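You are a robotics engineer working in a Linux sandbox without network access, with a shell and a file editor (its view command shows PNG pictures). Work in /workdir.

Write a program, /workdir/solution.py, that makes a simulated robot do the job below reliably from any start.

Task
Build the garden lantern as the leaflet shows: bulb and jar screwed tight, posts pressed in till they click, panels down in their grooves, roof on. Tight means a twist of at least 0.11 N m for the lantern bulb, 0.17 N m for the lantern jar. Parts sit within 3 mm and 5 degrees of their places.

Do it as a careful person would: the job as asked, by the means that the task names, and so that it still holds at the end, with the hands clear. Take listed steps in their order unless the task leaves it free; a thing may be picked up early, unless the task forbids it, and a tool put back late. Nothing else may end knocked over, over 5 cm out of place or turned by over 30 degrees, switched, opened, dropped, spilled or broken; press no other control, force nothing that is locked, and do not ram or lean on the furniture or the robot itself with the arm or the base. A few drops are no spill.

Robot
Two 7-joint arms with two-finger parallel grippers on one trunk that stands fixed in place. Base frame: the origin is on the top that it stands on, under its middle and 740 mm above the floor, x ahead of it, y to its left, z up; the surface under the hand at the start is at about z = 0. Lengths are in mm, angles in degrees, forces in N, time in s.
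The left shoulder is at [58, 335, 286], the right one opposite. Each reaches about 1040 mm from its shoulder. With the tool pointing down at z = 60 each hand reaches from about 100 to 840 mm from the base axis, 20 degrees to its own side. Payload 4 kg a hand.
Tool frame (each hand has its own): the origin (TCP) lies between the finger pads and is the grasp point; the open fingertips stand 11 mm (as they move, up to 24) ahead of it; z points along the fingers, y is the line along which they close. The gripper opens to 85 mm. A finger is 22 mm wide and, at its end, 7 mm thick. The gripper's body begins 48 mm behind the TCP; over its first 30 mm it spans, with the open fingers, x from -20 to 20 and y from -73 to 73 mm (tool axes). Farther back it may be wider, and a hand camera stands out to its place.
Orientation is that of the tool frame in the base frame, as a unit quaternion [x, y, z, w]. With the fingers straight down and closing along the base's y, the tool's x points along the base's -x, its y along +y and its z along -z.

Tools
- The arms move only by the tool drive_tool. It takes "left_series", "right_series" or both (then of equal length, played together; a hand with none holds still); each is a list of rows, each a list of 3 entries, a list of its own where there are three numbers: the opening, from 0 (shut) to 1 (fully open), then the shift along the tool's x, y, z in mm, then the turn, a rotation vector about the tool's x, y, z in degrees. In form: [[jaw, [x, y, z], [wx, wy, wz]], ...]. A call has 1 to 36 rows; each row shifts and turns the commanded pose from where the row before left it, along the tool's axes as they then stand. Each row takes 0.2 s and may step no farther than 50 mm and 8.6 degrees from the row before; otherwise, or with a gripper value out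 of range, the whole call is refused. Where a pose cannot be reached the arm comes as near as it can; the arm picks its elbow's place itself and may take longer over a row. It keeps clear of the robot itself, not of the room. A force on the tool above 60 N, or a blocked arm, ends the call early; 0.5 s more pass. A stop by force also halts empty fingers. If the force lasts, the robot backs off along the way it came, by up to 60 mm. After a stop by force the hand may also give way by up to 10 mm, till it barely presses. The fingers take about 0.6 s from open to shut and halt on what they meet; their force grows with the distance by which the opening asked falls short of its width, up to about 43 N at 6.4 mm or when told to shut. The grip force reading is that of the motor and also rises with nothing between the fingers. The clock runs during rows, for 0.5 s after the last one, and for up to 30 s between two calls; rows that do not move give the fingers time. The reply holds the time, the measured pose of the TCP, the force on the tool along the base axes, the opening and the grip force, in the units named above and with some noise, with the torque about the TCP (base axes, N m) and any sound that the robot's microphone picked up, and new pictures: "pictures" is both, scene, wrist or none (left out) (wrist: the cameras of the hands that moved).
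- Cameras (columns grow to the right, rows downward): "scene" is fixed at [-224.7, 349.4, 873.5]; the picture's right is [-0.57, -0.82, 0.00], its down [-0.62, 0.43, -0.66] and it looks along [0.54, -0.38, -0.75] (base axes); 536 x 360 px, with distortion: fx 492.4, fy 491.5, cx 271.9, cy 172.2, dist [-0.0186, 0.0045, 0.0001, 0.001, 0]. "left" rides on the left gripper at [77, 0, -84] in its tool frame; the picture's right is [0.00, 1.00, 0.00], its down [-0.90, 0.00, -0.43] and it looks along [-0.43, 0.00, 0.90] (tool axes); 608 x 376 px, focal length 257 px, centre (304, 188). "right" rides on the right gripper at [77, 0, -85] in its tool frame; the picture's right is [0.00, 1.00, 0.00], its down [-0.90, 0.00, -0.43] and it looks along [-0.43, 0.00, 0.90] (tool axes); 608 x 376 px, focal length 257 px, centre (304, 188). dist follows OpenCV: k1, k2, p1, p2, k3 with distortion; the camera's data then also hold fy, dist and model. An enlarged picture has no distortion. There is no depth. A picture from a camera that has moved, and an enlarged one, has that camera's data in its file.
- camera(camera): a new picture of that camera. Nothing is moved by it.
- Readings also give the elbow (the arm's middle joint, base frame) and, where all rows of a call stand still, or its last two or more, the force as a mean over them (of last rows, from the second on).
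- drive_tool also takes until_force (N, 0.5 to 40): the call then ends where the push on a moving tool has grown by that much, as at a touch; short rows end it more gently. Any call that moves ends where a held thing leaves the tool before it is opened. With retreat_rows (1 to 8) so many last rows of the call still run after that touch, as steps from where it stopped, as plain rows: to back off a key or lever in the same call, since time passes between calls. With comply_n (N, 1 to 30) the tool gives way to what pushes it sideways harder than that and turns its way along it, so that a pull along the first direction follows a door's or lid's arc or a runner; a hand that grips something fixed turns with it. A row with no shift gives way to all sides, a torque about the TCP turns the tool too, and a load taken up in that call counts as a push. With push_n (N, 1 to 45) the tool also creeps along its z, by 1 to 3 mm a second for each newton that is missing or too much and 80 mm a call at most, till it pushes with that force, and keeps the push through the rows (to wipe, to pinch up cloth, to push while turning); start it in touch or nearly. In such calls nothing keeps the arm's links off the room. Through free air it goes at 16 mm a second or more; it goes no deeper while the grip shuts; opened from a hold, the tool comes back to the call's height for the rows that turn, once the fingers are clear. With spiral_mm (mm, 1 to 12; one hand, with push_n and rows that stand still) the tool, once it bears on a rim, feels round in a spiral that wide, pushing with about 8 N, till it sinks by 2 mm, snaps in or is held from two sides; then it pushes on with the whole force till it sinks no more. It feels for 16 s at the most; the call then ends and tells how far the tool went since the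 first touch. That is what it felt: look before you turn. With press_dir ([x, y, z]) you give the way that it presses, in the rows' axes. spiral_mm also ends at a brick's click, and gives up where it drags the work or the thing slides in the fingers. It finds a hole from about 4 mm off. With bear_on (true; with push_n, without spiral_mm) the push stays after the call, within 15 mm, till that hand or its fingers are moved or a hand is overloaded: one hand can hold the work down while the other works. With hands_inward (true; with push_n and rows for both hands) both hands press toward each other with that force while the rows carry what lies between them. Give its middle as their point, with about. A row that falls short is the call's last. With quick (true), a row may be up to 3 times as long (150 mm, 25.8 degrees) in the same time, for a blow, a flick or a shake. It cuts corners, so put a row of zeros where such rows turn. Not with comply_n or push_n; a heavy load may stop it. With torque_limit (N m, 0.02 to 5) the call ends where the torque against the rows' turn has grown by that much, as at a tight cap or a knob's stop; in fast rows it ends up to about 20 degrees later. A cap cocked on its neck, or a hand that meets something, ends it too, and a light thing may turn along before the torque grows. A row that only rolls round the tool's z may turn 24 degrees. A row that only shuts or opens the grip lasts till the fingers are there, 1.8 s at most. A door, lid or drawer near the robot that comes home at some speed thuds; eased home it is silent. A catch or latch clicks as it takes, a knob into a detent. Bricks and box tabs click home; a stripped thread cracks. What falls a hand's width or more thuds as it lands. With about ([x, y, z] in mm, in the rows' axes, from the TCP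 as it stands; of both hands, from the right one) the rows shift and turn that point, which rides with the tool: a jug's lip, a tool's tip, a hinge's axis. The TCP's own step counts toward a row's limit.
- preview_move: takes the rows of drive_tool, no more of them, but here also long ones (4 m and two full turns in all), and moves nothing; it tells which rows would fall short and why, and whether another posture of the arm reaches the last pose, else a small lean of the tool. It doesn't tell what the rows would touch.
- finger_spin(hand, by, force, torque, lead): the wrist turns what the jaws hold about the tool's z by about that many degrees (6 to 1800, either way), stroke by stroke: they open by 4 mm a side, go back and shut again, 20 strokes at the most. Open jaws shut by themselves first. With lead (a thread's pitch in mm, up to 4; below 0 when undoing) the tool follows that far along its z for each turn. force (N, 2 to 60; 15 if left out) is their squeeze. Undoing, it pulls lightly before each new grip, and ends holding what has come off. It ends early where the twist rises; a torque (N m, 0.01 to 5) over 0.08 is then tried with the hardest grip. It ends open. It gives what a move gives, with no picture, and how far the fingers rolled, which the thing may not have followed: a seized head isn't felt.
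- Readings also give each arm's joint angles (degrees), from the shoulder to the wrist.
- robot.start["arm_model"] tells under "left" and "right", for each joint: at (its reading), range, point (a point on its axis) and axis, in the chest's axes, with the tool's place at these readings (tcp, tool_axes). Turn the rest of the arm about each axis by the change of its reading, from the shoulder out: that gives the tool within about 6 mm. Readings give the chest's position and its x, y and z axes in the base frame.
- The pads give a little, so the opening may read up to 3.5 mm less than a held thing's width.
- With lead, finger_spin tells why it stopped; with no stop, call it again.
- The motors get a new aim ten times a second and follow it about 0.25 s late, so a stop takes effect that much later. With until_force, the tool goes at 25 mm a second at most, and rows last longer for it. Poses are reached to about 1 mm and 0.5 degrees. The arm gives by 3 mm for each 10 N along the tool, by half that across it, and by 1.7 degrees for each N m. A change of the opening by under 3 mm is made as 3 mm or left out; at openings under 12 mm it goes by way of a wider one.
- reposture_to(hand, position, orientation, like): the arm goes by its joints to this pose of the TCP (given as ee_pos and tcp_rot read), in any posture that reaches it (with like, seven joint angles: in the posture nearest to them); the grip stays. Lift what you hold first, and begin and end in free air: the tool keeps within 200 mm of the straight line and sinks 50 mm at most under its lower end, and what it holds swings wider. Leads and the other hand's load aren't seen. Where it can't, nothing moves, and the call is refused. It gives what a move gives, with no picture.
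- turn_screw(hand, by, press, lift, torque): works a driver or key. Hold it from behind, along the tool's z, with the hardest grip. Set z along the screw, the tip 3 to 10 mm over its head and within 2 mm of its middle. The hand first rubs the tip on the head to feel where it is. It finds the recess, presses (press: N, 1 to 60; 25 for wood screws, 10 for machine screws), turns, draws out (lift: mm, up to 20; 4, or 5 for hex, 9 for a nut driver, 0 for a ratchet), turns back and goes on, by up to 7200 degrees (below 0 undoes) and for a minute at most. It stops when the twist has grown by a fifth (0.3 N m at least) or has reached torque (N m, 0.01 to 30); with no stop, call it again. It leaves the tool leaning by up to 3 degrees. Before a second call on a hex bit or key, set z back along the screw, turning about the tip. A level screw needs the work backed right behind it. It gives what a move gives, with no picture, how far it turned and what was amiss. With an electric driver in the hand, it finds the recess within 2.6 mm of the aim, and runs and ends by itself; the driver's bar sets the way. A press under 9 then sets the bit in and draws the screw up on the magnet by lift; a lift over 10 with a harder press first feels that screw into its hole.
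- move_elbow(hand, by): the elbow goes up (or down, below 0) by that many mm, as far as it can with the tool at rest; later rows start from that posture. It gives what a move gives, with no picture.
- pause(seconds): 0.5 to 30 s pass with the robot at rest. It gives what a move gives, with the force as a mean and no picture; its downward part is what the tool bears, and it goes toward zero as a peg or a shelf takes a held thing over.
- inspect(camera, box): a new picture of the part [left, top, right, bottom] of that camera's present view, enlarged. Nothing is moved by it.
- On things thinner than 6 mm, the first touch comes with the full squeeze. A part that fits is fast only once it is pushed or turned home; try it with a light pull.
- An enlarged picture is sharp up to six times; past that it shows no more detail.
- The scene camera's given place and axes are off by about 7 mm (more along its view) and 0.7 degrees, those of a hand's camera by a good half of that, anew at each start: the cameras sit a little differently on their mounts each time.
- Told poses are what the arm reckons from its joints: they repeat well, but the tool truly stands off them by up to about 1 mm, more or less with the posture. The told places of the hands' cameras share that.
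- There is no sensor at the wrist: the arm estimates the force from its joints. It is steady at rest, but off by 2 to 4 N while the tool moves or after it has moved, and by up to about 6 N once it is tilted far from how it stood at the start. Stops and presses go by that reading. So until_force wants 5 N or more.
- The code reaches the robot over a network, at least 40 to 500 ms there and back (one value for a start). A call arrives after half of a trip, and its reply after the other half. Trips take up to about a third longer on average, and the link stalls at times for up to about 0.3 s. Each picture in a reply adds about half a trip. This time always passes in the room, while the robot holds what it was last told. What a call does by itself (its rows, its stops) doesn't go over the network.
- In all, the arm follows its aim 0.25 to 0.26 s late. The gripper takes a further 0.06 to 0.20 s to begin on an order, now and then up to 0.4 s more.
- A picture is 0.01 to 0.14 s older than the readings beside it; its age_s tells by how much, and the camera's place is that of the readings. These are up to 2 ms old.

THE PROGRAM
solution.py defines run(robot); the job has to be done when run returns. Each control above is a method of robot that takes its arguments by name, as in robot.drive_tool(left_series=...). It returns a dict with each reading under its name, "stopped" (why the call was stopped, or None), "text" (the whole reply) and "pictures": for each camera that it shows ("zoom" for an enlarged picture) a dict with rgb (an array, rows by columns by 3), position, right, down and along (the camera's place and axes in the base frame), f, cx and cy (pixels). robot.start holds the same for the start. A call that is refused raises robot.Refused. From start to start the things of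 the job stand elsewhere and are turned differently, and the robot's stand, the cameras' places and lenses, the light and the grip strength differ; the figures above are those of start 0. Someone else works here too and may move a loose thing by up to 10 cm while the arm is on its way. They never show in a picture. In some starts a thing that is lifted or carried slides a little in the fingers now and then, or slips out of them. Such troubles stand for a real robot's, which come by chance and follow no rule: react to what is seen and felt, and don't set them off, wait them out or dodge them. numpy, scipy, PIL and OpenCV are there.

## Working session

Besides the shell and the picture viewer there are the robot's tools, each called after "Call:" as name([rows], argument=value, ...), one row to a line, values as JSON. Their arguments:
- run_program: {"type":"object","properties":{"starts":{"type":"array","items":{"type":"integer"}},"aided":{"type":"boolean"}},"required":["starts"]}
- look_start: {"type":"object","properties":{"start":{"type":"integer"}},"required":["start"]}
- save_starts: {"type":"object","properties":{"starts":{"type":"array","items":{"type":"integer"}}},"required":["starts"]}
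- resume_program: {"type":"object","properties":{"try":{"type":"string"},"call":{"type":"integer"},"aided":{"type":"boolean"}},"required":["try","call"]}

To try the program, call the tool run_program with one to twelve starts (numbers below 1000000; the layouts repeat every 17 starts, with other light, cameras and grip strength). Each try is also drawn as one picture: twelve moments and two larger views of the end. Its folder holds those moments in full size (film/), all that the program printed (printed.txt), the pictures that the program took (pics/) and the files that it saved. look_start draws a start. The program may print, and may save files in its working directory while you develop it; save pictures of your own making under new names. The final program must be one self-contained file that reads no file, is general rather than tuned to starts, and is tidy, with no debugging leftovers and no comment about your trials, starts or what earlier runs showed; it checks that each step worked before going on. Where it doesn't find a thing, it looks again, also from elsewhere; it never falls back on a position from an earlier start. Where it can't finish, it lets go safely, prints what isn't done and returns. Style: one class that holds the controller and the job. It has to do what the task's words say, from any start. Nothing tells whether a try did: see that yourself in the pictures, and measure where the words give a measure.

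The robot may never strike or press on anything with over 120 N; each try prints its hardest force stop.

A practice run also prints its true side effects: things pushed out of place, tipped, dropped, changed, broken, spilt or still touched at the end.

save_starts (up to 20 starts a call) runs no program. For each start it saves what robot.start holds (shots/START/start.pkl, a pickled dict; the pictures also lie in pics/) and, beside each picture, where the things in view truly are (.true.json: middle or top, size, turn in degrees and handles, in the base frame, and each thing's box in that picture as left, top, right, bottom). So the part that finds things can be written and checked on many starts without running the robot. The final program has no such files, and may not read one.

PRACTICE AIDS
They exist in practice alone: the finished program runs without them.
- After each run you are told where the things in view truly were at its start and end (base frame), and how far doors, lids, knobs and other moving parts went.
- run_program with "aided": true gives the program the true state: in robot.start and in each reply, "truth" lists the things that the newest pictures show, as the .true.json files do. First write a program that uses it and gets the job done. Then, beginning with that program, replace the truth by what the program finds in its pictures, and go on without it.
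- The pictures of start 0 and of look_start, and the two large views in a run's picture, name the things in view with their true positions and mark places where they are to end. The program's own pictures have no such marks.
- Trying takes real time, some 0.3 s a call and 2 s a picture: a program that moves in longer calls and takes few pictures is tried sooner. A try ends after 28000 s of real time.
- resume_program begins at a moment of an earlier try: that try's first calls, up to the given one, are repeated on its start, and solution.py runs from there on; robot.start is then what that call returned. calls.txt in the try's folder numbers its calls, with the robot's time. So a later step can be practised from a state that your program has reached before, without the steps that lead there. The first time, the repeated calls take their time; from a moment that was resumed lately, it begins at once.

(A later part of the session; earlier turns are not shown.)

View /workdir/v/a.png

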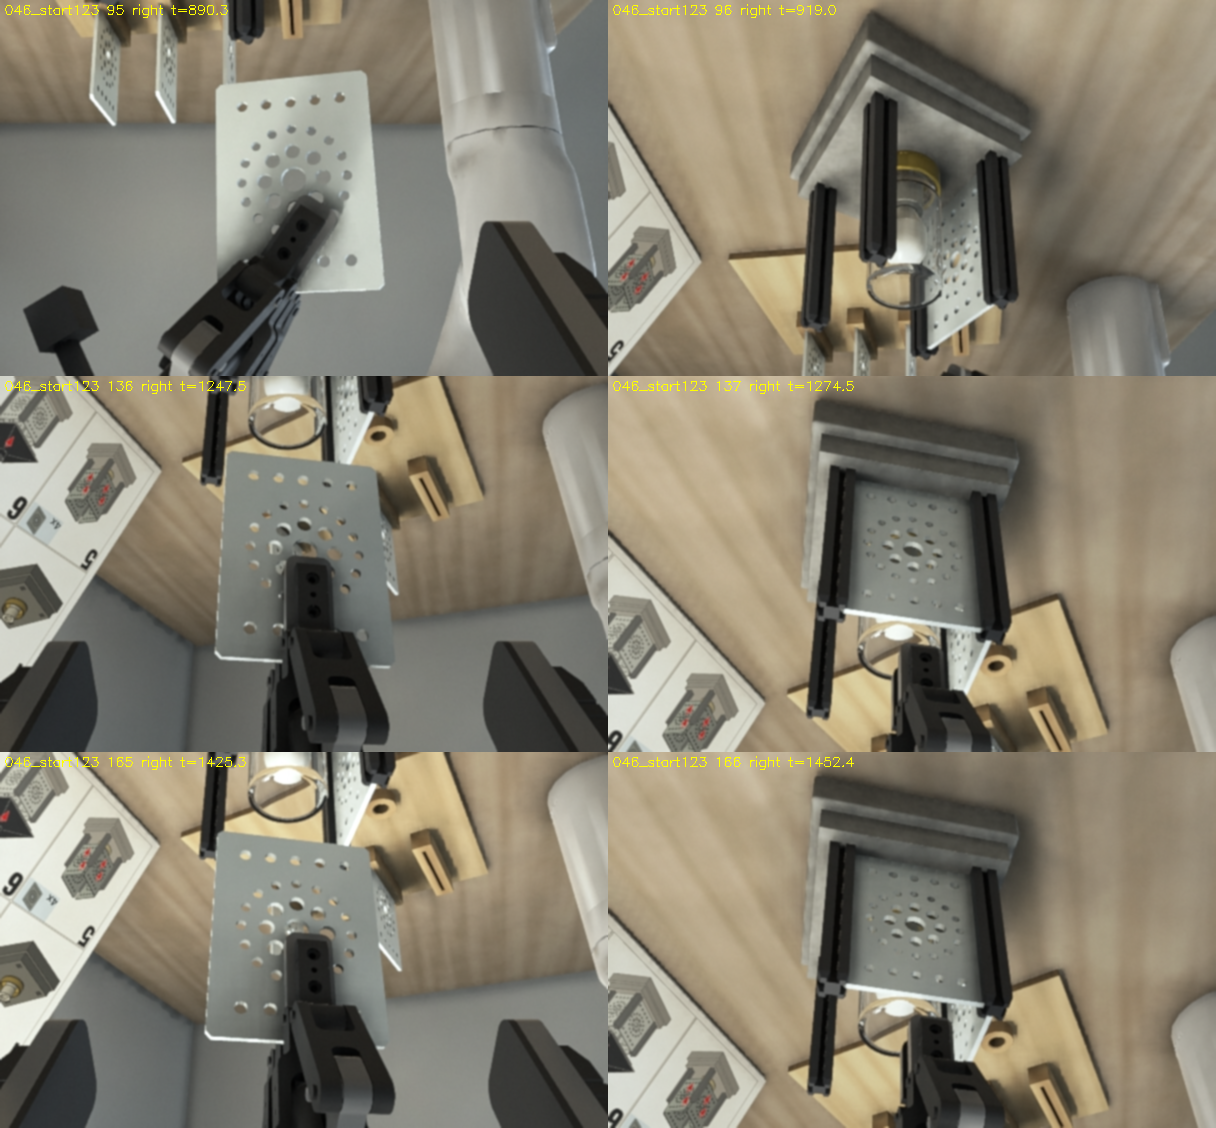

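```bash
cd /workdir && cat src/f_look.py src/d_vision.py
```

```text
    # ---------------------------------------------------------------- looking round

    def travel_to_best(self, hand, options, make_room=True):
        """Travels to the first pose of the cheapest option (cost, poses, ...) that can be reached, and returns it."""
        rated = []
        reachable = [option for option in options if self.within_reach(hand, option[1])]
        for option in cheapest_first(reachable)[:60]:
            if len(rated) > 2 and option[0] > min(cost for cost, _ in rated):
                break
            costs = self.choose_postures(hand, option[1])[1]
            if len(costs):
                rated.append((option[0] + costs[0], option))
        for _, option in cheapest_first(rated)[:5]:
            if self.travel(hand, *option[1]):
                return option
        if options and make_room:
            self.park(OTHER[hand])
            return self.travel_to_best(hand, options, make_room=False)
        raise RuntimeError(f"the {hand} hand finds no way to where it should go")

    def park(self, hand):
        """Takes a hand out of the other's way."""
        poses = [shift(380, SIDE[hand] * y, 400) @ turn(Z, yaw) @ DOWN
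                 for y, yaw in grid((420, 380), range(0, 360, 90))]
        self.travel_to_best(hand, [(0, [pose]) for pose in poses], make_room=False)

    def watch(self, hand):
        """Sets an empty hand where its camera has the lantern in view from the side."""
        target, balls = apply(self.plinth.pose, Z * 120), self.hand_balls(FULL_OPEN)
        options = [(abs(turned) + abs(slant - 55) + (far - 400) / 2,
                    [self.viewpoint(target, far, SIDE[hand] * -90 + turned, slant)])
                   for far, turned, slant in grid((400, 440), (0, -20, 20, -35, 35), (55, 45))]
        if not any(max(gap(self.pose(hand), poses[0])) < 10 for _, poses in options):
            self.travel_to_best(hand, [each for each in options if self.hand_clearance(each[1], balls)[0] > 30])
            self.grip(hand, FULL_OPEN)

    def view_from(self, hand, thing, bearings, slants, margin=15):
        """A picture of a thing from the handiest of these directions that shows it well."""
        form, options = self.shapes[thing.kind], []
        target = apply(thing.pose, (form.low + form.high) / 2)
        balls = self.hand_balls(self.width(hand))
        for bearing, slant in grid(bearings, slants):
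            for farther in (0, 60, 120):
                pose = self.viewpoint(target, 290 + farther, bearing, slant)
                if self.hand_clearance([pose], balls)[0] > 30:
                    view = Record(hand=hand, tool=pose, robot=np.zeros((0, 4)))
                    rays = apply(thing.pose, form.points) + 2 * Z - self.eye(view)[:3, 3]
                    screened = self.hidden(thing, shift(z=-1e4), view, rays, np.full(len(rays), -1)).mean()
                    options.append((300 * screened + farther / 3, [pose]))
                    break
        self.travel_to_best(hand, options)
        return self.picture_of(hand, thing, margin)

    def scan(self, places=((500, 90), (340, 60), (260, 130), (330, 340), (500, 350))):
        """Takes wide pictures of the whole table from above, each further time from somewhat other places."""
        places = places + self.random.uniform(-30, 30, np.shape(places)) * bool(self.survey)
        self.survey = []
        for side in HANDS:
            hand = OTHER[side] if self.held[side] else side
            self.park(OTHER[hand])
            for x, y in places:
                if self.travel(hand, shift(x, SIDE[side] * y, 380) @ turn(Y, 8 + 10 * (x < 270)) @ DOWN):
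                    self.survey.append(self.picture(hand, [110, 0, 498, 240]))

    def find_plinth(self, *counts):
        """Finds the plinth in the survey, with the parts of one of these numbers of steps on it."""
        self.forget(self.plinth)
        finds = []
        for count in counts:
            self.shapes["plinth"] = lantern(count)
            finds += [(thing, count) for thing in self.find("plinth", self.survey)]
            self.forget(*self.all_of("plinth"))
        print('find plinth', [(P(t.pose), t.dbg, c) for t, c in finds])  #DBG
        self.plinth, count = max(finds, key=lambda each: each[0].belief, default=(self.plinth, counts[0]))
        self.shapes["plinth"] = lantern(count)
        self.things += [self.plinth] if self.plinth else []
        if not finds:
            raise RuntimeError("the plinth is not seen")

    def calibrate_on_plinth(self, hand):
        """Calibrates a hand's camera; returns where that hand takes the plinth to be."""
        self.park(OTHER[hand])
        views = [self.view_from(hand, self.plinth, SIDE[hand] * bearing + np.array([0, -20, 20]), slants, margin=25)
                 for bearing, slants in ((0, (35, 28)), (90, (0, 5)), (180, (10, 15)), (260, (48, 40)))]
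        spreads = [[play, play, play, 0.8, 0.8, 2] for play in (4, 9, 16)]
        seen = self.calibrate(hand, [self.refit(self.plinth, [view], spreads) for view in views], 0)
        level = self.level[hand] = self.feel(hand, apply(seen, [46, 25, 0]) * [1, 1, 0] + Z * DECK, 60)
        if abs(level) > 4:
            raise RuntimeError("the plinth is not felt where it is seen")
        fits = [self.fit(self.plinth, seen, [view], [1, 1, 1, 0.3, 0.3, 0.5]) for view in views]
        return self.calibrate(hand, fits, level)

    def look_round(self):
        """Surveys the table, calibrates both cameras and finds all things."""
        unseen, wall = Record(kind="unseen", pose=np.eye(4)), Record(kind="wall", pose=shift(570, -80))
        self.things = [unseen, wall, Record(kind="mast", pose=np.eye(4))]
        for hand in HANDS:
            column = self.forward(hand, self.joints(hand)[None])[1][0, 0]
            self.things.append(Record(kind="foot", pose=shift(*column[:2])))
            self.rise(hand, 380 - self.aim[hand][2, 3])
        self.scan()
        for leaflet in self.find("leaflet", self.survey):
            wall.pose = shift(*leaflet.pose[:2, 3])
        self.find_plinth(0)
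        self.forget(unseen)
        seen = {hand: self.calibrate_on_plinth(hand) for hand in HANDS[::-1]}
        print('plinth', P(seen['right']), P(seen['left']))  #DBG
        if max(gap(*seen.values())) > 4:
            raise RuntimeError("the hands see the plinth in different places")
        middle = sum(seen.values()) / 2
        self.plinth.pose = frame(middle[:3, 3] * [1, 1, 0], Z, middle[:3, 0])
        for hand in HANDS:
            change = apply(self.plinth.pose, Z * DECK) - apply(seen[hand], Z * DECK)
            self.offset[hand], self.aim[hand] = self.offset[hand] + change, shift(*change) @ self.aim[hand]
            self.level[hand] += change[2]
        self.find_parts()

    def find_parts(self, counts=COUNTS):
        """Finds the leaflet, the boards and so many loose parts of each kind in the survey."""
        self.forget(*[thing for thing in self.things if thing.kind in ("leaflet", "board", *SLOTS, *COUNTS)])
        self.find("leaflet", self.survey)
        self.find("roof", self.survey, counts["roof"])
        for board in self.find("board", self.survey, 2):
            options = [Record(kind=kind, pose=board.pose @ turn(Z, yaw)) for kind in SLOTS for yaw in (0, 180)]
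            scores = [self.fit(each, each.pose, self.survey, [1, 1, 1, 0.1, 0.1, 0.3]).score for each in options]
            holder = options[np.argmax(scores)]
            kind, slots = SLOTS[holder.kind]
            parts = [Record(kind=kind, pose=holder.pose @ slot) for slot in slots]
            self.things += [holder] + parts
            for part in parts:
                fit = self.refit(part, self.survey, [[2, 2, 0.5, lean, 0.5, 1] for lean in (0.5, 2)])
                part.pose, part.belief = fit.pose, fit.score * self.trust(kind, fit.pose)
                part.dbg = (1, round(fit.score, 2))  #DBG
            parts.sort(key=lambda part: -part.belief)
            self.forget(*parts[counts[kind]:], *[part for part in parts if part.belief < 0.85 * LEAST_SCORE[kind]])
        for kind, count in counts.items():
            if len(self.all_of(kind)) < count:
                self.find(kind, self.survey, count - len(self.all_of(kind)))
        for thing in self.things[4:]: print('  ', thing.kind, P(thing.pose), getattr(thing, 'dbg', ''))  #DBG

    def locate_plinth(self, watcher, *worker):
        """Measures the plinth anew, if asked also with the working hand's camera; returns the views.

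        The watching camera is far off and errs with its arm's posture, so it is set right by what nearer views tell.
        """
        views = [self.picture_of(hand, self.plinth) for hand in (watcher, *worker)]
        far = self.refit(self.plinth, views[:1], [[play, play, 0.3, 0.1, 0.1, play] for play in (3, 10)])
        if far.score < LEAST_SCORE["plinth"]:
            raise RuntimeError("the plinth is not where it was")
        near = self.fit(self.plinth, far.pose, views[1:], [2.5, 2.5, 0.2, 0.1, 0.1, 0.4])
        pose = self.plinth.pose
        if near.score > 0.65 and len(near.seen[0].points) > 50:
            pose = near.pose
        elif self.squint[watcher].any() or np.greater(gap(far.pose, pose), (6, 1)).any():
            pose = far.pose
        self.plinth.pose = frame(pose[:3, 3] * [1, 1, 0], Z, pose[:3, 0])
        error = (self.plinth.pose - far.pose)[:3, 3]
        self.squint[watcher] += error
        views[0].tool[:3, 3] += error
        print('locate plinth', P(self.plinth.pose), round(far.score, 2), round(near.score, 2), 'squint', self.squint[watcher].round(1), 'v', views[0].n)  #DBG
        return views

    # ---------------------------------------------------------------- pictures

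    def picture(self, hand, box):
        """An enlarged picture of a box of a hand's camera, with all that is needed to measure in it."""
        shot = self.robot.inspect(camera=hand, box=[int(round(edge)) for edge in box])["pictures"]["zoom"]
        tool = frame(self.squint[hand] + self.now[hand + "_ee_pos"], shot["along"], shot["right"])
        tool[:3, :3] = tool[:3, :3] @ CAMERA[:3, :3].T
        robot = []
        for each in HANDS:
            arm = self.arm_balls(*self.forward(each, self.joints(each)[None])[:2])[0, :4 if each == hand else None]
            balls = self.hand_balls(self.width(each))
            robot += [np.c_[arm, np.full(len(arm), 50)], np.c_[apply(self.pose(each), balls[:, :3]), balls[:, 3] + 2]]
        return Record(hand=hand, tool=tool, f=shot["f"], centre=np.array([shot["cx"], shot["cy"]]) - 0.5,
                      rgb=cv2.GaussianBlur(shot["rgb"].astype(np.float32), (0, 0), 0.7), robot=np.vstack(robot))

    def picture_of(self, hand, thing, margin=12):
        """An enlarged picture that just holds a thing and a margin in mm round it."""
        local = apply(inverse(self.pose(hand) @ self.mount[hand]) @ self.place_of(thing),
                      self.shapes[thing.kind].points)
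        lens = self.start["pictures"][hand]
        scale = lens["f"] / np.maximum(local[:, 2:], 30)
        size = np.array(lens["rgb"].shape[1::-1])
        pixels = local[:, :2] * scale + [lens["cx"], lens["cy"]]
        low, high = np.clip([(pixels - margin * scale).min(0), (pixels + margin * scale).max(0)], 0, size)
        half = size / 2 * np.clip(((high - low) / size).max(), 1 / 6, 0.9)
        middle = np.clip((low + high) / 2, half, size - half)
        return self.picture(hand, [*middle - half, *middle + half])

    def eye(self, view):
        return shift(*self.offset[view.hand]) @ view.tool @ self.mount[view.hand]

    def project(self, view, points):
        local = apply(inverse(self.eye(view)), points)
        return local[..., :2] / np.maximum(local[..., 2:], 1) * view.f + view.centre

    @staticmethod
    def sample(image, pixels, outside=np.nan):
        pixels = np.clip(pixels, -5, 5000).astype(np.float32)
        return cv2.remap(image, pixels[..., 0], pixels[..., 1], cv2.INTER_LINEAR, borderValue=[outside] * 4)

    @staticmethod
    def viewpoint(target, far, bearing, slant):
        """The tool pose whose camera looks at target, clear of the fingers, toward bearing and slant from plumb."""
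        pose = turn(Z, bearing) @ turn(Y, 10 - slant) @ DOWN
        camera = pose @ CAMERA
        return shift(*target - camera[:3, :3] @ unit(np.array([0, -0.27, 1])) * far - camera[:3, 3]) @ pose

    # ---------------------------------------------------------------- fitting shapes to edges

    def outline(self, thing, pose, view):
        """Points on the edges that a thing would show: in its own frame, as pixels, their normals and tones."""
        form, origin = self.shapes[thing.kind], self.eye(view)[:3, 3]
        loops = [(polygon, tone, -1) for polygon, tone in form.marks]
        for number, piece in enumerate(form.solids):
            if piece.tone is not None:
                corners = self.project(view, apply(pose, piece.points)).astype(np.float32)
                loops.append((piece.points[cv2.convexHull(corners, returnPoints=False)[:, 0]], piece.tone, number))
        found = []
        for polygon, tone, number in loops:
            corners = self.project(view, apply(pose, polygon))
            sides = np.roll(corners, -1, 0) - corners
            ends = np.r_[0, np.cumsum(np.linalg.norm(sides, axis=1) + 1e-6)]
            count = int(np.clip(2.5 * np.sqrt(ends[-1]), 8, 200))
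            at = np.interp((np.arange(count) + 0.5) / count * ends[-1], ends, np.arange(len(ends)))
            side = at.astype(int)
            points = polygon[side] + (np.roll(polygon, -1, 0) - polygon)[side] * (at - side)[:, None]
            sense = np.sign(cv2.contourArea(corners.astype(np.float32), oriented=True))
            found.append(np.c_[points, unit(sides[side, ::-1]) * [sense, -sense], np.tile([*tone, number], (count, 1))])
        found = np.vstack(found)
        pixels = self.project(view, apply(pose, found[:, :3]))
        keep = ((pixels > 4) & (pixels < np.array(view.rgb.shape[1::-1]) - 5)).all(1)
        found, pixels = found[keep], pixels[keep]
        keep = ~self.hidden(thing, pose, view, apply(pose, found[:, :3]) - origin, found[:, 8])
        return found[keep, :3], pixels[keep], found[keep, 3:5], found[keep, 5:8]

    def hidden(self, thing, pose, view, rays, owners):
        """Which rays to a thing's edges are blocked, or go on into something that looks the same."""
        origin = self.eye(view)[:3, 3]
        is_dark = self.shapes[thing.kind].solids[0].tone == DARK
        balls = view.robot[:, :3] - origin
        along = unit(rays) @ balls.T
        lengths = np.linalg.norm(rays, axis=1, keepdims=True)
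        blocked = ((along > 45) & (along < lengths + 150 * is_dark)
                   & ((balls ** 2).sum(1) - along ** 2 < view.robot[:, 3] ** 2)).any(1)
        for other in [thing] + [each for each in self.things if each is not thing and each.kind != "unseen"]:
            back = inverse(pose if other is thing else self.place_of(other))
            start, ways = apply(back, origin), rays @ back[:3, :3].T
            for number, piece in enumerate(self.shapes[other.kind].solids):
                growth = -0.3 if other is thing or other.kind in ("board", "plinth") else 1.0
                rates = ways @ piece.planes[:, :3].T + 1e-9
                times = (growth - piece.planes[:, :3] @ start - piece.planes[:, 3]) / rates
                enter = np.where(rates < 0, times, 0).max(1)
                meets = np.maximum(enter, 0) < np.where(rates > 0, times, np.inf).min(1)
                if other is thing:
                    blocked |= meets & (owners != number) & ((enter < 1) | (owners >= 0))
                else:
                    blocked |= meets & ((enter < 1) | (is_dark and piece.tone == DARK))
        return blocked

    def place_of(self, thing):
        for hand in HANDS:
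            if self.held[hand] is thing:
                return self.pose(hand) @ thing.in_hand
        return thing.pose

    def edges(self, thing, pose, view, reach, pivot):
        """The picture's strongest edges within reach (mm) across a thing's outline, and how its pose moves that."""
        points, pixels, normals, tones = self.outline(thing, pose, view)
        if len(points) < 8:
            return None
        scale = np.linalg.norm(apply(pose, points) - self.eye(view)[:3, 3], axis=1) / view.f
        span = int(max(5, reach / np.median(scale)))
        across = np.arange(-span - 1, span + 2)
        path = pixels[:, None] + across[:, None] * normals[:, None]
        profile = np.mean([self.sample(view.rgb, path + along * normals[:, None, ::-1] * [1, -1])
                           for along in (-2, -1, 0, 1, 2)], 0)
        change = np.nan_to_num(profile[:, 2:] - profile[:, :-2])
        rise = np.where(tones.any(1)[:, None], (change * tones[:, None]).sum(2), np.linalg.norm(change, axis=2) / 1.5)
        if thing.kind == "post":  # its lit face differs from shaded wood only in hue
            rise = np.maximum(rise, change @ (1.5, 0, -1.5))
        before, middle, after = rise[:, :-2], rise[:, 1:-1], rise[:, 2:]
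        peaks = np.where((middle > before) & (middle >= after) & (middle > 0), middle, 0)
        places = across[2:-2] + np.clip((after - before) / np.maximum(4 * middle - 2 * before - 2 * after, 1e-6), -1, 1)
        best = np.argsort(-peaks, axis=1)[:, :6]
        peaks = np.take_along_axis(peaks, best, 1)
        moved = [self.project(view, apply(pose @ self.nudge(step, pivot), points)) for step in np.eye(6) * 0.01]
        return Record(view=view, points=points, pixels=pixels, normals=normals, scale=scale,
                      offsets=np.take_along_axis(places, best, 1) * scale[:, None],
                      strengths=0.7 * peaks ** 2 / (peaks ** 2 + 5 ** 2)
                      + 0.3 * peaks / (peaks.max(1, keepdims=True) + 3),
                      slopes=(((np.array(moved) - pixels) * normals).sum(2) * scale / 0.01).T)

    @staticmethod
    def nudge(change, pivot=np.eye(4)):
        return pivot @ shift(*change[:3]) @ turn(change[3:6], 1) @ inverse(pivot)

    def fit(self, thing, guess, views, spread, pivot=np.eye(4)):
        """Fits a thing's pose to the edges in views.

        spread tells how far off the guess may be, along and about the axes of pivot, a pose in the thing's frame.
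        The answer holds the pose, the share of the outline that lies on edges (score) and those edges.
        """
        spread, pose = np.array(spread, float), guess
        size = np.abs(apply(inverse(pivot), self.shapes[thing.kind].points)).max(0)
        levers = np.hypot(np.roll(size, 1), np.roll(size, 2))
        reach = 2 * np.hypot(spread[:3].max(), (np.radians(spread[3:]) * levers).max()) + 2
        for stage, reach in enumerate((reach, reach / 3 + 1.5, 1.5)):
            seen = [edges for edges in (self.edges(thing, pose, view, reach, pivot) for view in views) if edges]
            if not seen:
                return Record(pose=guess, score=0.0, seen=[])
            offsets, strengths, slopes, scale = (np.concatenate([getattr(edges, name) for edges in seen])
                                                 for name in ("offsets", "strengths", "slopes", "scale"))
            drift = inverse(guess @ pivot) @ pose @ pivot
            drift = np.r_[drift[:3, 3], rotvec(drift)]
            change = np.zeros(6)
            if stage < 2:
                change = self.search(offsets, strengths, slopes, reach, spread / 3 ** stage, drift, spread)
            for blur in np.geomspace(reach / 8, reach / 20, 8):
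                misses = (offsets - (slopes @ change)[:, None]) / np.hypot(blur + 0.2, scale)[:, None]
                votes = strengths * np.exp(-misses ** 2 / 2)
                weights, targets = votes.max(1), offsets[np.arange(len(votes)), votes.argmax(1)]
                weighted = slopes.T * weights * 300 / len(weights)
                change = np.linalg.solve(weighted @ slopes + np.diag(spread ** -2),
                                         weighted @ targets - drift / spread ** 2)
            pose = pose @ self.nudge(change, pivot)
        parts = np.cumsum([len(edges.points) for edges in seen])[:-1]
        for edges, target, weight in zip(seen, np.split(targets, parts), np.split(weights, parts)):
            edges.targets, edges.weights = edges.pixels + edges.normals * (target / edges.scale)[:, None], weight
        return Record(pose=pose, score=float(weights.mean()), seen=seen)

    def refit(self, thing, views, spreads, pivot=np.eye(4), slides=(0,)):
        """Fits a thing where it is thought to be; a wider spread or a slide along it has to fit clearly better."""
        fits = [self.fit(thing, self.place_of(thing) @ shift(z=-slide), views, spread, shift(z=slide) @ pivot)
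                for slide in slides for spread in spreads]
        return max(fits, key=lambda fit: fit.score + 0.03 * (fit is fits[0]))

    def search(self, offsets, strengths, slopes, reach, width, drift, spread):
        """The small change of pose that puts most of an outline on edges, by a narrowing random search."""
        bins = np.linspace(-reach, reach, 81)
        tries = self.random.normal(size=(3000, 6)) * width
        tries[0] = 0
        for blur in reach / np.array([8, 12, 18, 25]):
            table = (strengths[..., None] * np.exp(-((offsets[..., None] - bins) / (blur + 0.2)) ** 2 / 2)).max(1)
            index = np.clip(tries @ slopes.T * (40 / reach) + 40.5, 0, 80).astype(int)
            score = table[np.arange(len(table)), index].mean(1) - 0.004 * (((tries + drift) / spread) ** 2).sum(1)
            best = tries[np.argsort(-score)[:40]]
            scatter = self.random.normal(size=(1000, 6)) * width * 2 * blur / reach
            tries = np.vstack([best, best.repeat(25, 0) + scatter])
        return best[0]

    def calibrate(self, hand, fits, level):
        """Finds how a hand's camera sits from fits of the plinth, which stands at a level; returns its pose."""
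        print('cal scores', hand, [round(fit.score, 2) for fit in fits])  #DBG
        fits = [fit for fit in fits if fit.score > 0.65]
        seen = [edges for fit in fits for edges in fit.seen]
        if len(fits) < 3:
            raise RuntimeError("the plinth is not seen clearly")

        def misses(change):
            self.mount[hand], pose = CAMERA @ self.nudge(change), fits[0].pose @ self.nudge(change[6:])
            return np.concatenate([((self.project(edges.view, apply(pose, edges.points)) - edges.targets)
                                    * edges.normals).sum(1) * edges.scale * edges.weights for edges in seen]
                                  + [change[:3] / 8, change[3:6] * 2, (pose[2:3, 3] - level) * 30])

        change = least_squares(misses, np.zeros(12)).x
        change = least_squares(misses, change, loss="soft_l1", f_scale=0.2).x
        print('calib', hand, change[:6].round(2), np.abs(misses(change)).mean().round(3))  #DBG
        if np.abs(misses(change)).mean() > 0.6:
            self.mount[hand] = CAMERA
            raise RuntimeError("the views of the plinth disagree")
        return fits[0].pose @ self.nudge(change[6:])
```

```bash
cd /workdir && sed -n '1,12p;96,245p' runs/046_start117/log.txt | cut -c1-170 | grep -v "^   "
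```

```text
find plinth [('[302.3   5.6  -5.5] z[-0.   0.  57.3] x14.4', (0.77, 0.8), 0)]
cal scores right [0.94, 0.93, 0.92, 0.92]
calib right [ 5.09 -4.19 -3.31 -0.39 -1.56  1.46] 0.357
pressed it -0.5 [-0.8 -1.8  6.7] clicks 0 90.8
cal scores right [0.94, 0.92, 0.92, 0.91]
calib right [ 4.98 -4.98 -2.99 -0.49 -1.52  1.37] 0.339
cal scores left [0.93, 0.91, 0.93, 0.93]
calib left [-1.91 -0.54 -5.3   0.25  0.05 -0.2 ] 0.126
pressed it -0.3 [-1.5  1.7  6.6] clicks 0 132.4
cal scores left [0.93, 0.91, 0.93, 0.93]
calib left [-1.87 -0.88 -5.03  0.22  0.03 -0.18] 0.134
plinth [299.2   4.4  -0.5] z[ 0.3 -0.2 57.3] x12.6 [298.7   4.   -0.3] z[-0.   0.1 57.3] x14.6
DONE jar 617.6
locate plinth [298.4   4.5   0. ] z[ 0.   0.  57.3] x14.3 0.96 0.0 squint [-0.6  1.8 -0.2] v 58
measure post [ 185.1 -313.2   78.3] z[ 0.3  0.8 57.3] x-5.3 [0.92 0.85] 0.87 moved [2.6 0.4] v 59
measure post [ 187.  -313.6   77.9] z[ 0.1  0.6 57.3] x-5.4 [0.96] 0.94 moved [2.  0.3] v 61
pick right cost 192 short -0.0 width 16.0 [  4.9  14.5   3.7 137.1  -3.5  52.5  -3.9] 642.0
locate plinth [298.3   4.6   0. ] z[ 0.   0.  57.3] x14.3 0.96 0.0 squint [-0.6  1.8 -0.2] v 62
locate plinth [296.6   6.5  -0. ] z[ 0.   0.  57.3] x12.5 0.95 0.88 squint [-2.3  3.7 -0.2] v 63
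held post change [-1.9  0.3 -2.1] [ 0.2  0.5 -0.4] [0.84, 0] v 65
lowered [-0.7  0.3  1.6] 668.5
locate plinth [296.7   7.   -0. ] z[ 0.   0.  57.3] x12.6 0.92 0.85 squint [-2.2  4.2 -0.2] v 67
seat post [-1.4 -0.2 -3.3] z[ 0.3 -0.3 57.3] x-0.7 0.86
  !drive_tool t 684.0 p [330.7  62.2 185.5] F [-3.1 -9.4 44.1] T [-0.37, 0.3, 0.12] w 0.0 j7 103.7 | heard: snap
pressed it 0.3 [-3.1 -9.4 44.1] clicks 1 684.0
DONE post 686.0
locate plinth [296.7   7.   -0. ] z[ 0.   0.  57.3] x14.4 0.92 0.0 squint [-2.2  4.2 -0.1] v 69
measure post [ 190.5 -259.3   74.4] z[-0.7  0.3 57.3] x-1.4 [0.72 0.75] 0.6 moved [3.1 3.8] v 70
measure post [ 189.8 -259.4   74.4] z[-0.6  0.6 57.3] x-5.8 [0.97] 0.97 moved [0.7 4.4] v 72
pick right cost 192 short -1.0 width 16.0 [ 14.5  15.9  -0.1 135.8  -8.   51.1  -9.8] 711.9
locate plinth [296.8   7.   -0. ] z[ 0.   0.  57.3] x14.4 0.93 0.0 squint [-2.2  4.2 -0.1] v 73
locate plinth [296.9   4.2  -0. ] z[ 0.   0.  57.3] x12.3 0.94 0.93 squint [-2.1  1.6 -0. ] v 74
held post change [-0.5  0.3  5.1] [ 0.2 -0.4 -0.2] [0.86, 0] v 76
lowered [-0.5 -0.4  4.6] 737.7
locate plinth [297.1   4.3  -0. ] z[ 0.   0.  57.3] x12.4 0.9 0.87 squint [-1.8  1.7 -0. ] v 78
seat post [-0.8  0.  -0.6] z[-0.  -0.2 57.3] x-0.3 0.89
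  !drive_tool t 752.8 p [244.5  40.8 185.2] F [-1.7 -8.5 45.4] T [-0.29, 0.3, 0.14] w 0.0 j7 99.6 | heard: snap
pressed it 0.0 [-1.7 -8.5 45.4] clicks 1 752.8
DONE post 754.7
locate plinth [297.1   4.2  -0. ] z[ 0.   0.  57.3] x14.3 0.9 0.0 squint [-1.8  1.7  0.1] v 80
measure post [ 198.7 -151.9   74.6] z[-0.5  0.9 57.3] x-4.3 [0.92 0.82] 0.82 moved [2.8 2.1] v 81
measure post [ 198.1 -150.3   74.6] z[-0.5 -0.1 57.3] x-4.8 [0.96] 0.95 moved [1.7 1.1] v 83
pick right cost 0 short 0.7 width 16.0 [ 25.8   9.6 -31.1 138.2  10.7  34.2 -69.7] 779.9
locate plinth [297.1   4.2  -0. ] z[ 0.   0.  57.3] x14.3 0.9 0.0 squint [-1.8  1.7  0.2] v 84
locate plinth [300.7   3.6  -0. ] z[ 0.   0.  57.3] x12.5 0.89 0.87 squint [1.7 1.2 0.3] v 85
held post change [-1.5  0.1  5.5] [ 0.  -0.7 -0.2] [0.75, 0] v 87
lowered [ 0.7 -0.   4.7] 797.7
locate plinth [300.6   4.   -0. ] z[ 0.   0.  57.3] x12.5 0.84 0.82 squint [1.7 1.5 0.4] v 89
seat post [ 1.6 -0.1 -0.1] z[-0.  -0.3 57.3] x-0.5 0.79
  !drive_tool t 812.0 p [266.9 -48.9 185.4] F [-4.3 -7.  44.3] T [-0.5, 0.28, 0.0] w 0.0 j7 -52.4 | heard: snap
pressed it 0.2 [-4.3 -7.  44.3] clicks 1 812.0
DONE post 814.0
locate plinth [300.7   3.9  -0. ] z[ 0.   0.  57.3] x14.3 0.84 0.0 squint [1.7 1.5 0.5] v 91
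At 821 s: the right hand finds no way to where it should go.
At  ['add_part', 'fetch', 'pick', 'view_from', 'travel_to_best']
find plinth [('[299.6   3.4  -0.1] z[-0.2  0.  57.3] x14.3', (0.62, 0.57), 5)]
locate plinth [299.6   3.4  -0. ] z[ 0.   0.  57.3] x14.3 0.84 0.0 squint [0.5 1.1 0.4] v 103
measure post [ 194.4 -204.8   76.1] z[-0.6  0.5 57.3] x-10.5 [0.92 0.71] 0.69 moved [4.5 2.9] v 104
measure post [ 194.8 -205.1   76.1] z[-0.6  0.3 57.3] x-6.7 [0.97] 0.97 moved [0.6 3.8] v 106
pick right cost 96 short 0.8 width 16.0 [  9.2   9.6 -23.2 139.2  -6.2  40.5 -38.2] 893.2
locate plinth [299.5   3.3  -0. ] z[ 0.   0.  57.3] x14.2 0.84 0.0 squint [0.5 1.1 0.7] v 107
locate plinth [300.8   5.4  -0. ] z[ 0.   0.  57.3] x12.4 0.84 0.91 squint [1.8 3.2 0.8] v 108
held post change [-1.8  0.3 -0.3] [ 0.2 -0.7 -0.3] [0.77, 0] v 110
lowered [1.  0.1 0.5] 913.4
locate plinth [300.6   5.5  -0. ] z[ 0.   0.  57.3] x12.4 0.79 0.88 squint [1.7 3.3 0.9] v 112
seat post [ 1.3  0.  -0.2] z[ 0.1  0.2 57.3] x-0.4 0.87
  !drive_tool t 928.2 p [354.6 -27.5 185.5] F [-4.  -8.2 45.1] T [-0.34, 0.43, 0.08] w 0.0 j7 -60.2 | heard: snap
pressed it 0.3 [-4.  -8.2 45.1] clicks 1 928.2
DONE post 930.2
locate plinth [300.6   5.5  -0. ] z[ 0.   0.  57.3] x14.2 0.8 0.0 squint [1.7 3.3 1. ] v 114
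measure panel [195.1 283.5  66.6] z[ 0.5 -0.2 57.3] x88.0 [0.95 0.98] 0.91 moved [3.4 1.9] v 115
measure panel [194.4 283.9  66.6] z[ 0.3 -0.1 57.3] x87.8 [0.98] 0.98 moved [0.8 0.3] v 117
pick right cost 0 short -0.9 width 3.2 [ 65.1  57.3 -29.5  59.3  25.9  68.9  -3.4] 969.1
locate plinth [300.6   5.5  -0. ] z[ 0.   0.  57.3] x14.2 0.81 0.0 squint [1.9 2.7 0.1] v 118
locate plinth [296.7   2.3   0. ] z[ 0.   0.  57.3] x12.6 0.82 0.85 squint [-1.9 -0.4 -0. ] v 119
held panel change [-0.8  0.1 -0.6] [-0.3 -0.2 -1. ] [0.81, 0] v 121
lowered [-0.6  1.3  0.8] 1006.6
locate plinth [296.8   2.2  -0. ] z[ 0.   0.  57.3] x14.2 0.79 0.65 squint [-1.9 -0.4  0. ] v 123
seat panel [-0.   1.1  1.3] z[ 1.6  0.2 57.3] x-1.7 0.85
pressed it -0.2 [1.  0.7 8.6] clicks 0 1021.3
DONE panel 1023.3
locate plinth [297.9   1.   -0. ] z[ 0.   0.  57.3] x12.2 0.63 0.0 squint [0.  0.  0.2] v 125
measure panel [254.3 282.3  65. ] z[ 0.2  0.1 57.3] x89.7 [0.94 0.98] 0.95 moved [0.7 0.4] v 126
measure panel [254.4 283.2  65. ] z[ 0.2  0.1 57.3] x89.7 [0.98] 0.98 moved [0.9 0. ] v 128
pick left cost 192 short -0.3 width 2.9 [   0.1   35.9  -57.7  137.4 -129.2  -59.9   -9.1] 1067.6
locate plinth [298.    1.1  -0. ] z[ 0.   0.  57.3] x12.2 0.66 0.0 squint [0.  0.  0.4] v 129
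locate plinth [298.    1.4  -0. ] z[ 0.   0.  57.3] x12.2 0.68 0.42 squint [0.  0.  0.7] v 130
held panel change [-3.7  0.   0.2] [ 0.1 -1.  -0.2] [0.88, 0] v 132
lowered [ -0.1  -0.5 113.3] 1089.5
lowered [ 2.2 -2.   0.3] 1110.1
! let go force [-4.5  0.6  1.9]
locate plinth [298.2   1.8  -0. ] z[ 0.   0.  57.3] x12.2 0.7 0.57 squint [0.  0.  0.9] v 134
seat panel [ 0.2 -0.6  4.3] z[-2.7 -0.1 57.2] x1.8 0.93
pressed it -0.4 [-2.7  4.3  8.3] clicks 0 1125.7
DONE panel 1127.6
locate plinth [298.2   2.   -0. ] z[ 0.   0.  57.3] x12.3 0.7 0.0 squint [0.  0.  1.2] v 136
measure panel [314.5 281.8  65.4] z[ 0.   0.1 57.3] x89.7 [0.86 0.97] 0.91 moved [0.4 0.1] v 137
measure panel [314.6 283.1  65.5] z[-0.3  0.1 57.3] x89.9 [0.93] 0.92 moved [1.3 0.4] v 139
pick left cost 0 short -1.2 width 2.9 [ -37.    32.5  -64.4  135.8 -131.4  -40.    26. ] 1150.4
locate plinth [298.2   2.2  -0. ] z[ 0.   0.  57.3] x12.3 0.71 0.0 squint [0.  0.  1.5] v 140
locate plinth [298.4   3.6  -0. ] z[ 0.   0.  57.3] x14.2 0.73 0.86 squint [0.2 1.2 1.6] v 141
held panel change [-3.5  0.1 -1.4] [ 0.  -1.   0.1] [0.88, 0] v 143
lowered [  1.4   0.1 112.8] 1169.3
lowered [ 4.2  1.3 -0.6] 1182.2
locate plinth [298.6   3.7  -0. ] z[ 0.   0.  57.3] x14.1 0.75 0.74 squint [0.3 1.5 1.6] v 145
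seat panel [-0.   0.3 -1.9] z[-2.4  0.2 57.2] x0.2 0.96
pressed it -0.5 [-3.6  3.   9.4] clicks 0 1197.4
DONE panel 1199.4
locate plinth [298.7   3.7  -0. ] z[ 0.   0.  57.3] x12.0 0.75 0.0 squint [0.3 1.5 1.7] v 147
measure panel [374.5 281.5  65.6] z[ 0.1  0.1 57.3] x89.7 [0.85 0.97] 0.9 moved [0.5 0.3] v 148
measure panel [374.3 281.5  65.6] z[ 0.   0.1 57.3] x89.8 [0.91] 0.91 moved [0.2 0.2] v 150
pick left cost 0 short -0.8 width 2.9 [ -33.5   36.   -59.   125.8 -134.   -43.9   33.9] 1223.0
locate plinth [298.7   3.9  -0. ] z[ 0.   0.  57.3] x12.0 0.77 0.0 squint [0.3 1.5 1.8] v 151
locate plinth [298.5   4.   -0. ] z[ 0.   0.  57.3] x14.2 0.78 0.73 squint [0.1 1.5 1.9] v 152
held panel change [ 4.1 -0.  -1.7] [-0.1  1.5 -0.4] [0.84, 0] v 154
lowered [ 0.9 -1.9 77. ] 1248.6
  !drive_tool t 1256.4 p [342.5  15.2 134.2] F [ 0.2 -1.8  0.8] T [0.15, -0.03, 0.31] w 2.9 j7 -11.0 | the left tool went since the first touch: [0.6, -1.6, -69.7] / stop
lowered [ 1.4 -4.  -0.9] 1257.5
locate plinth [298.4   3.9   0. ] z[ 0.   0.  57.3] x12.0 0.77 0.5 squint [0.1 1.5 1.8] v 156
seat panel [4.2 0.5 1.4] z[ 3.4  0.2 57.2] x2.6 0.95
locate plinth [298.5   4.   -0. ] z[ 0.   0.  57.3] x12.0 0.78 0.0 squint [0.1 1.5 1.8] v 158
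measure panel [344.    8.9 104.5] z[ 0.8 -2.6 57.2] x-75.7 [0.98 0.91] 0.9 moved [1.2 0.9] v 159
measure panel [343.6   8.8 104.6] z[ 1.2 -2.4 57.2] x-75.5 [0.96] 0.96 moved [0.4 0.5] v 161
pick left cost 28 short 0.3 width 2.9 [  14.9   41.9  -55.4  100.6 -141.1  -61.7   -8.7] 1282.2
At 1286 s: the panel stood askew.
At  ['add_part', 'check_seat']
locate plinth [298.5   4.   -0. ] z[ 0.   0.  57.3] x12.0 0.78 0.0 squint [0.1 1.5 1.9] v 162
locate plinth [298.4   3.9  -0. ] z[ 0.   0.  57.3] x14.2 0.78 0.74 squint [0.  1.4 1.9] v 163
held panel change [-3.4 -0.1 -3.7] [-0.1 -1.5 -0.7] [0.81, 0] v 165
lowered [ -0.3   0.3 114.8] 1305.9
lowered [ 1.2 -3.3 -0.7] 1324.4
locate plinth [298.3   3.8   0. ] z[ 0.   0.  57.3] x12.0 0.77 0.43 squint [0.  1.4 1.9] v 167
seat panel [0.2 0.7 0.6] z[ 0.7  0.2 57.3] x2.4 0.91
pressed it -0.5 [-1.4  2.5 10.4] clicks 0 1339.2
DONE panel 1341.2
locate plinth [298.6   2.6  -0. ] z[ 0.   0.  57.3] x14.1 0.83 0.0 squint [0.  0.  0.3] v 169
measure roof [ 330.9 -195.6   43.4] z[ 1.5  0.7 57.3] x50.2 [0.71 0.97] 0.71 moved [6.3 2.2] v 170
measure roof [ 329.8 -195.7   44.5] z[ 0.1 -0.2 57.3] x50.0 [0.96] 0.96 moved [1.6 1.6] v 172
pick right cost 0 short -0.1 width 27.2 [  6.2  26.3 -26.1 128.1  21.6  31.6 -28.6] 1364.8
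locate plinth [298.6   2.4  -0. ] z[ 0.   0.  57.3] x14.2 0.85 0.0 squint [0.  0.  0.6] v 173
locate plinth [298.7   2.3  -0. ] z[ 0.   0.  57.3] x14.2 0.84 0.0 squint [0.  0.  0.8] v 174
held roof change [ 0.8 -0.1  1.1] [-0.2  1.  -0. ] [0.56, 0] v 176
lowered [-0.1  1.1  5.8] 1386.8
lowered [ 0.2  1.9 -0.6] 1405.2
locate plinth [298.6   4.2   0. ] z[ 0.   0.  57.3] x15.1 0.72 0.92 squint [0.7 2.2 0.5] v 178
seat roof [ 0.1  0.2 -0.2] z[ 0.4  0.2 57.3] x0.2 0.67
pressed it -0.1 [-0.7 -2.  10.9] clicks 0 1419.7
DONE roof 1421.7
The lantern is built.
```

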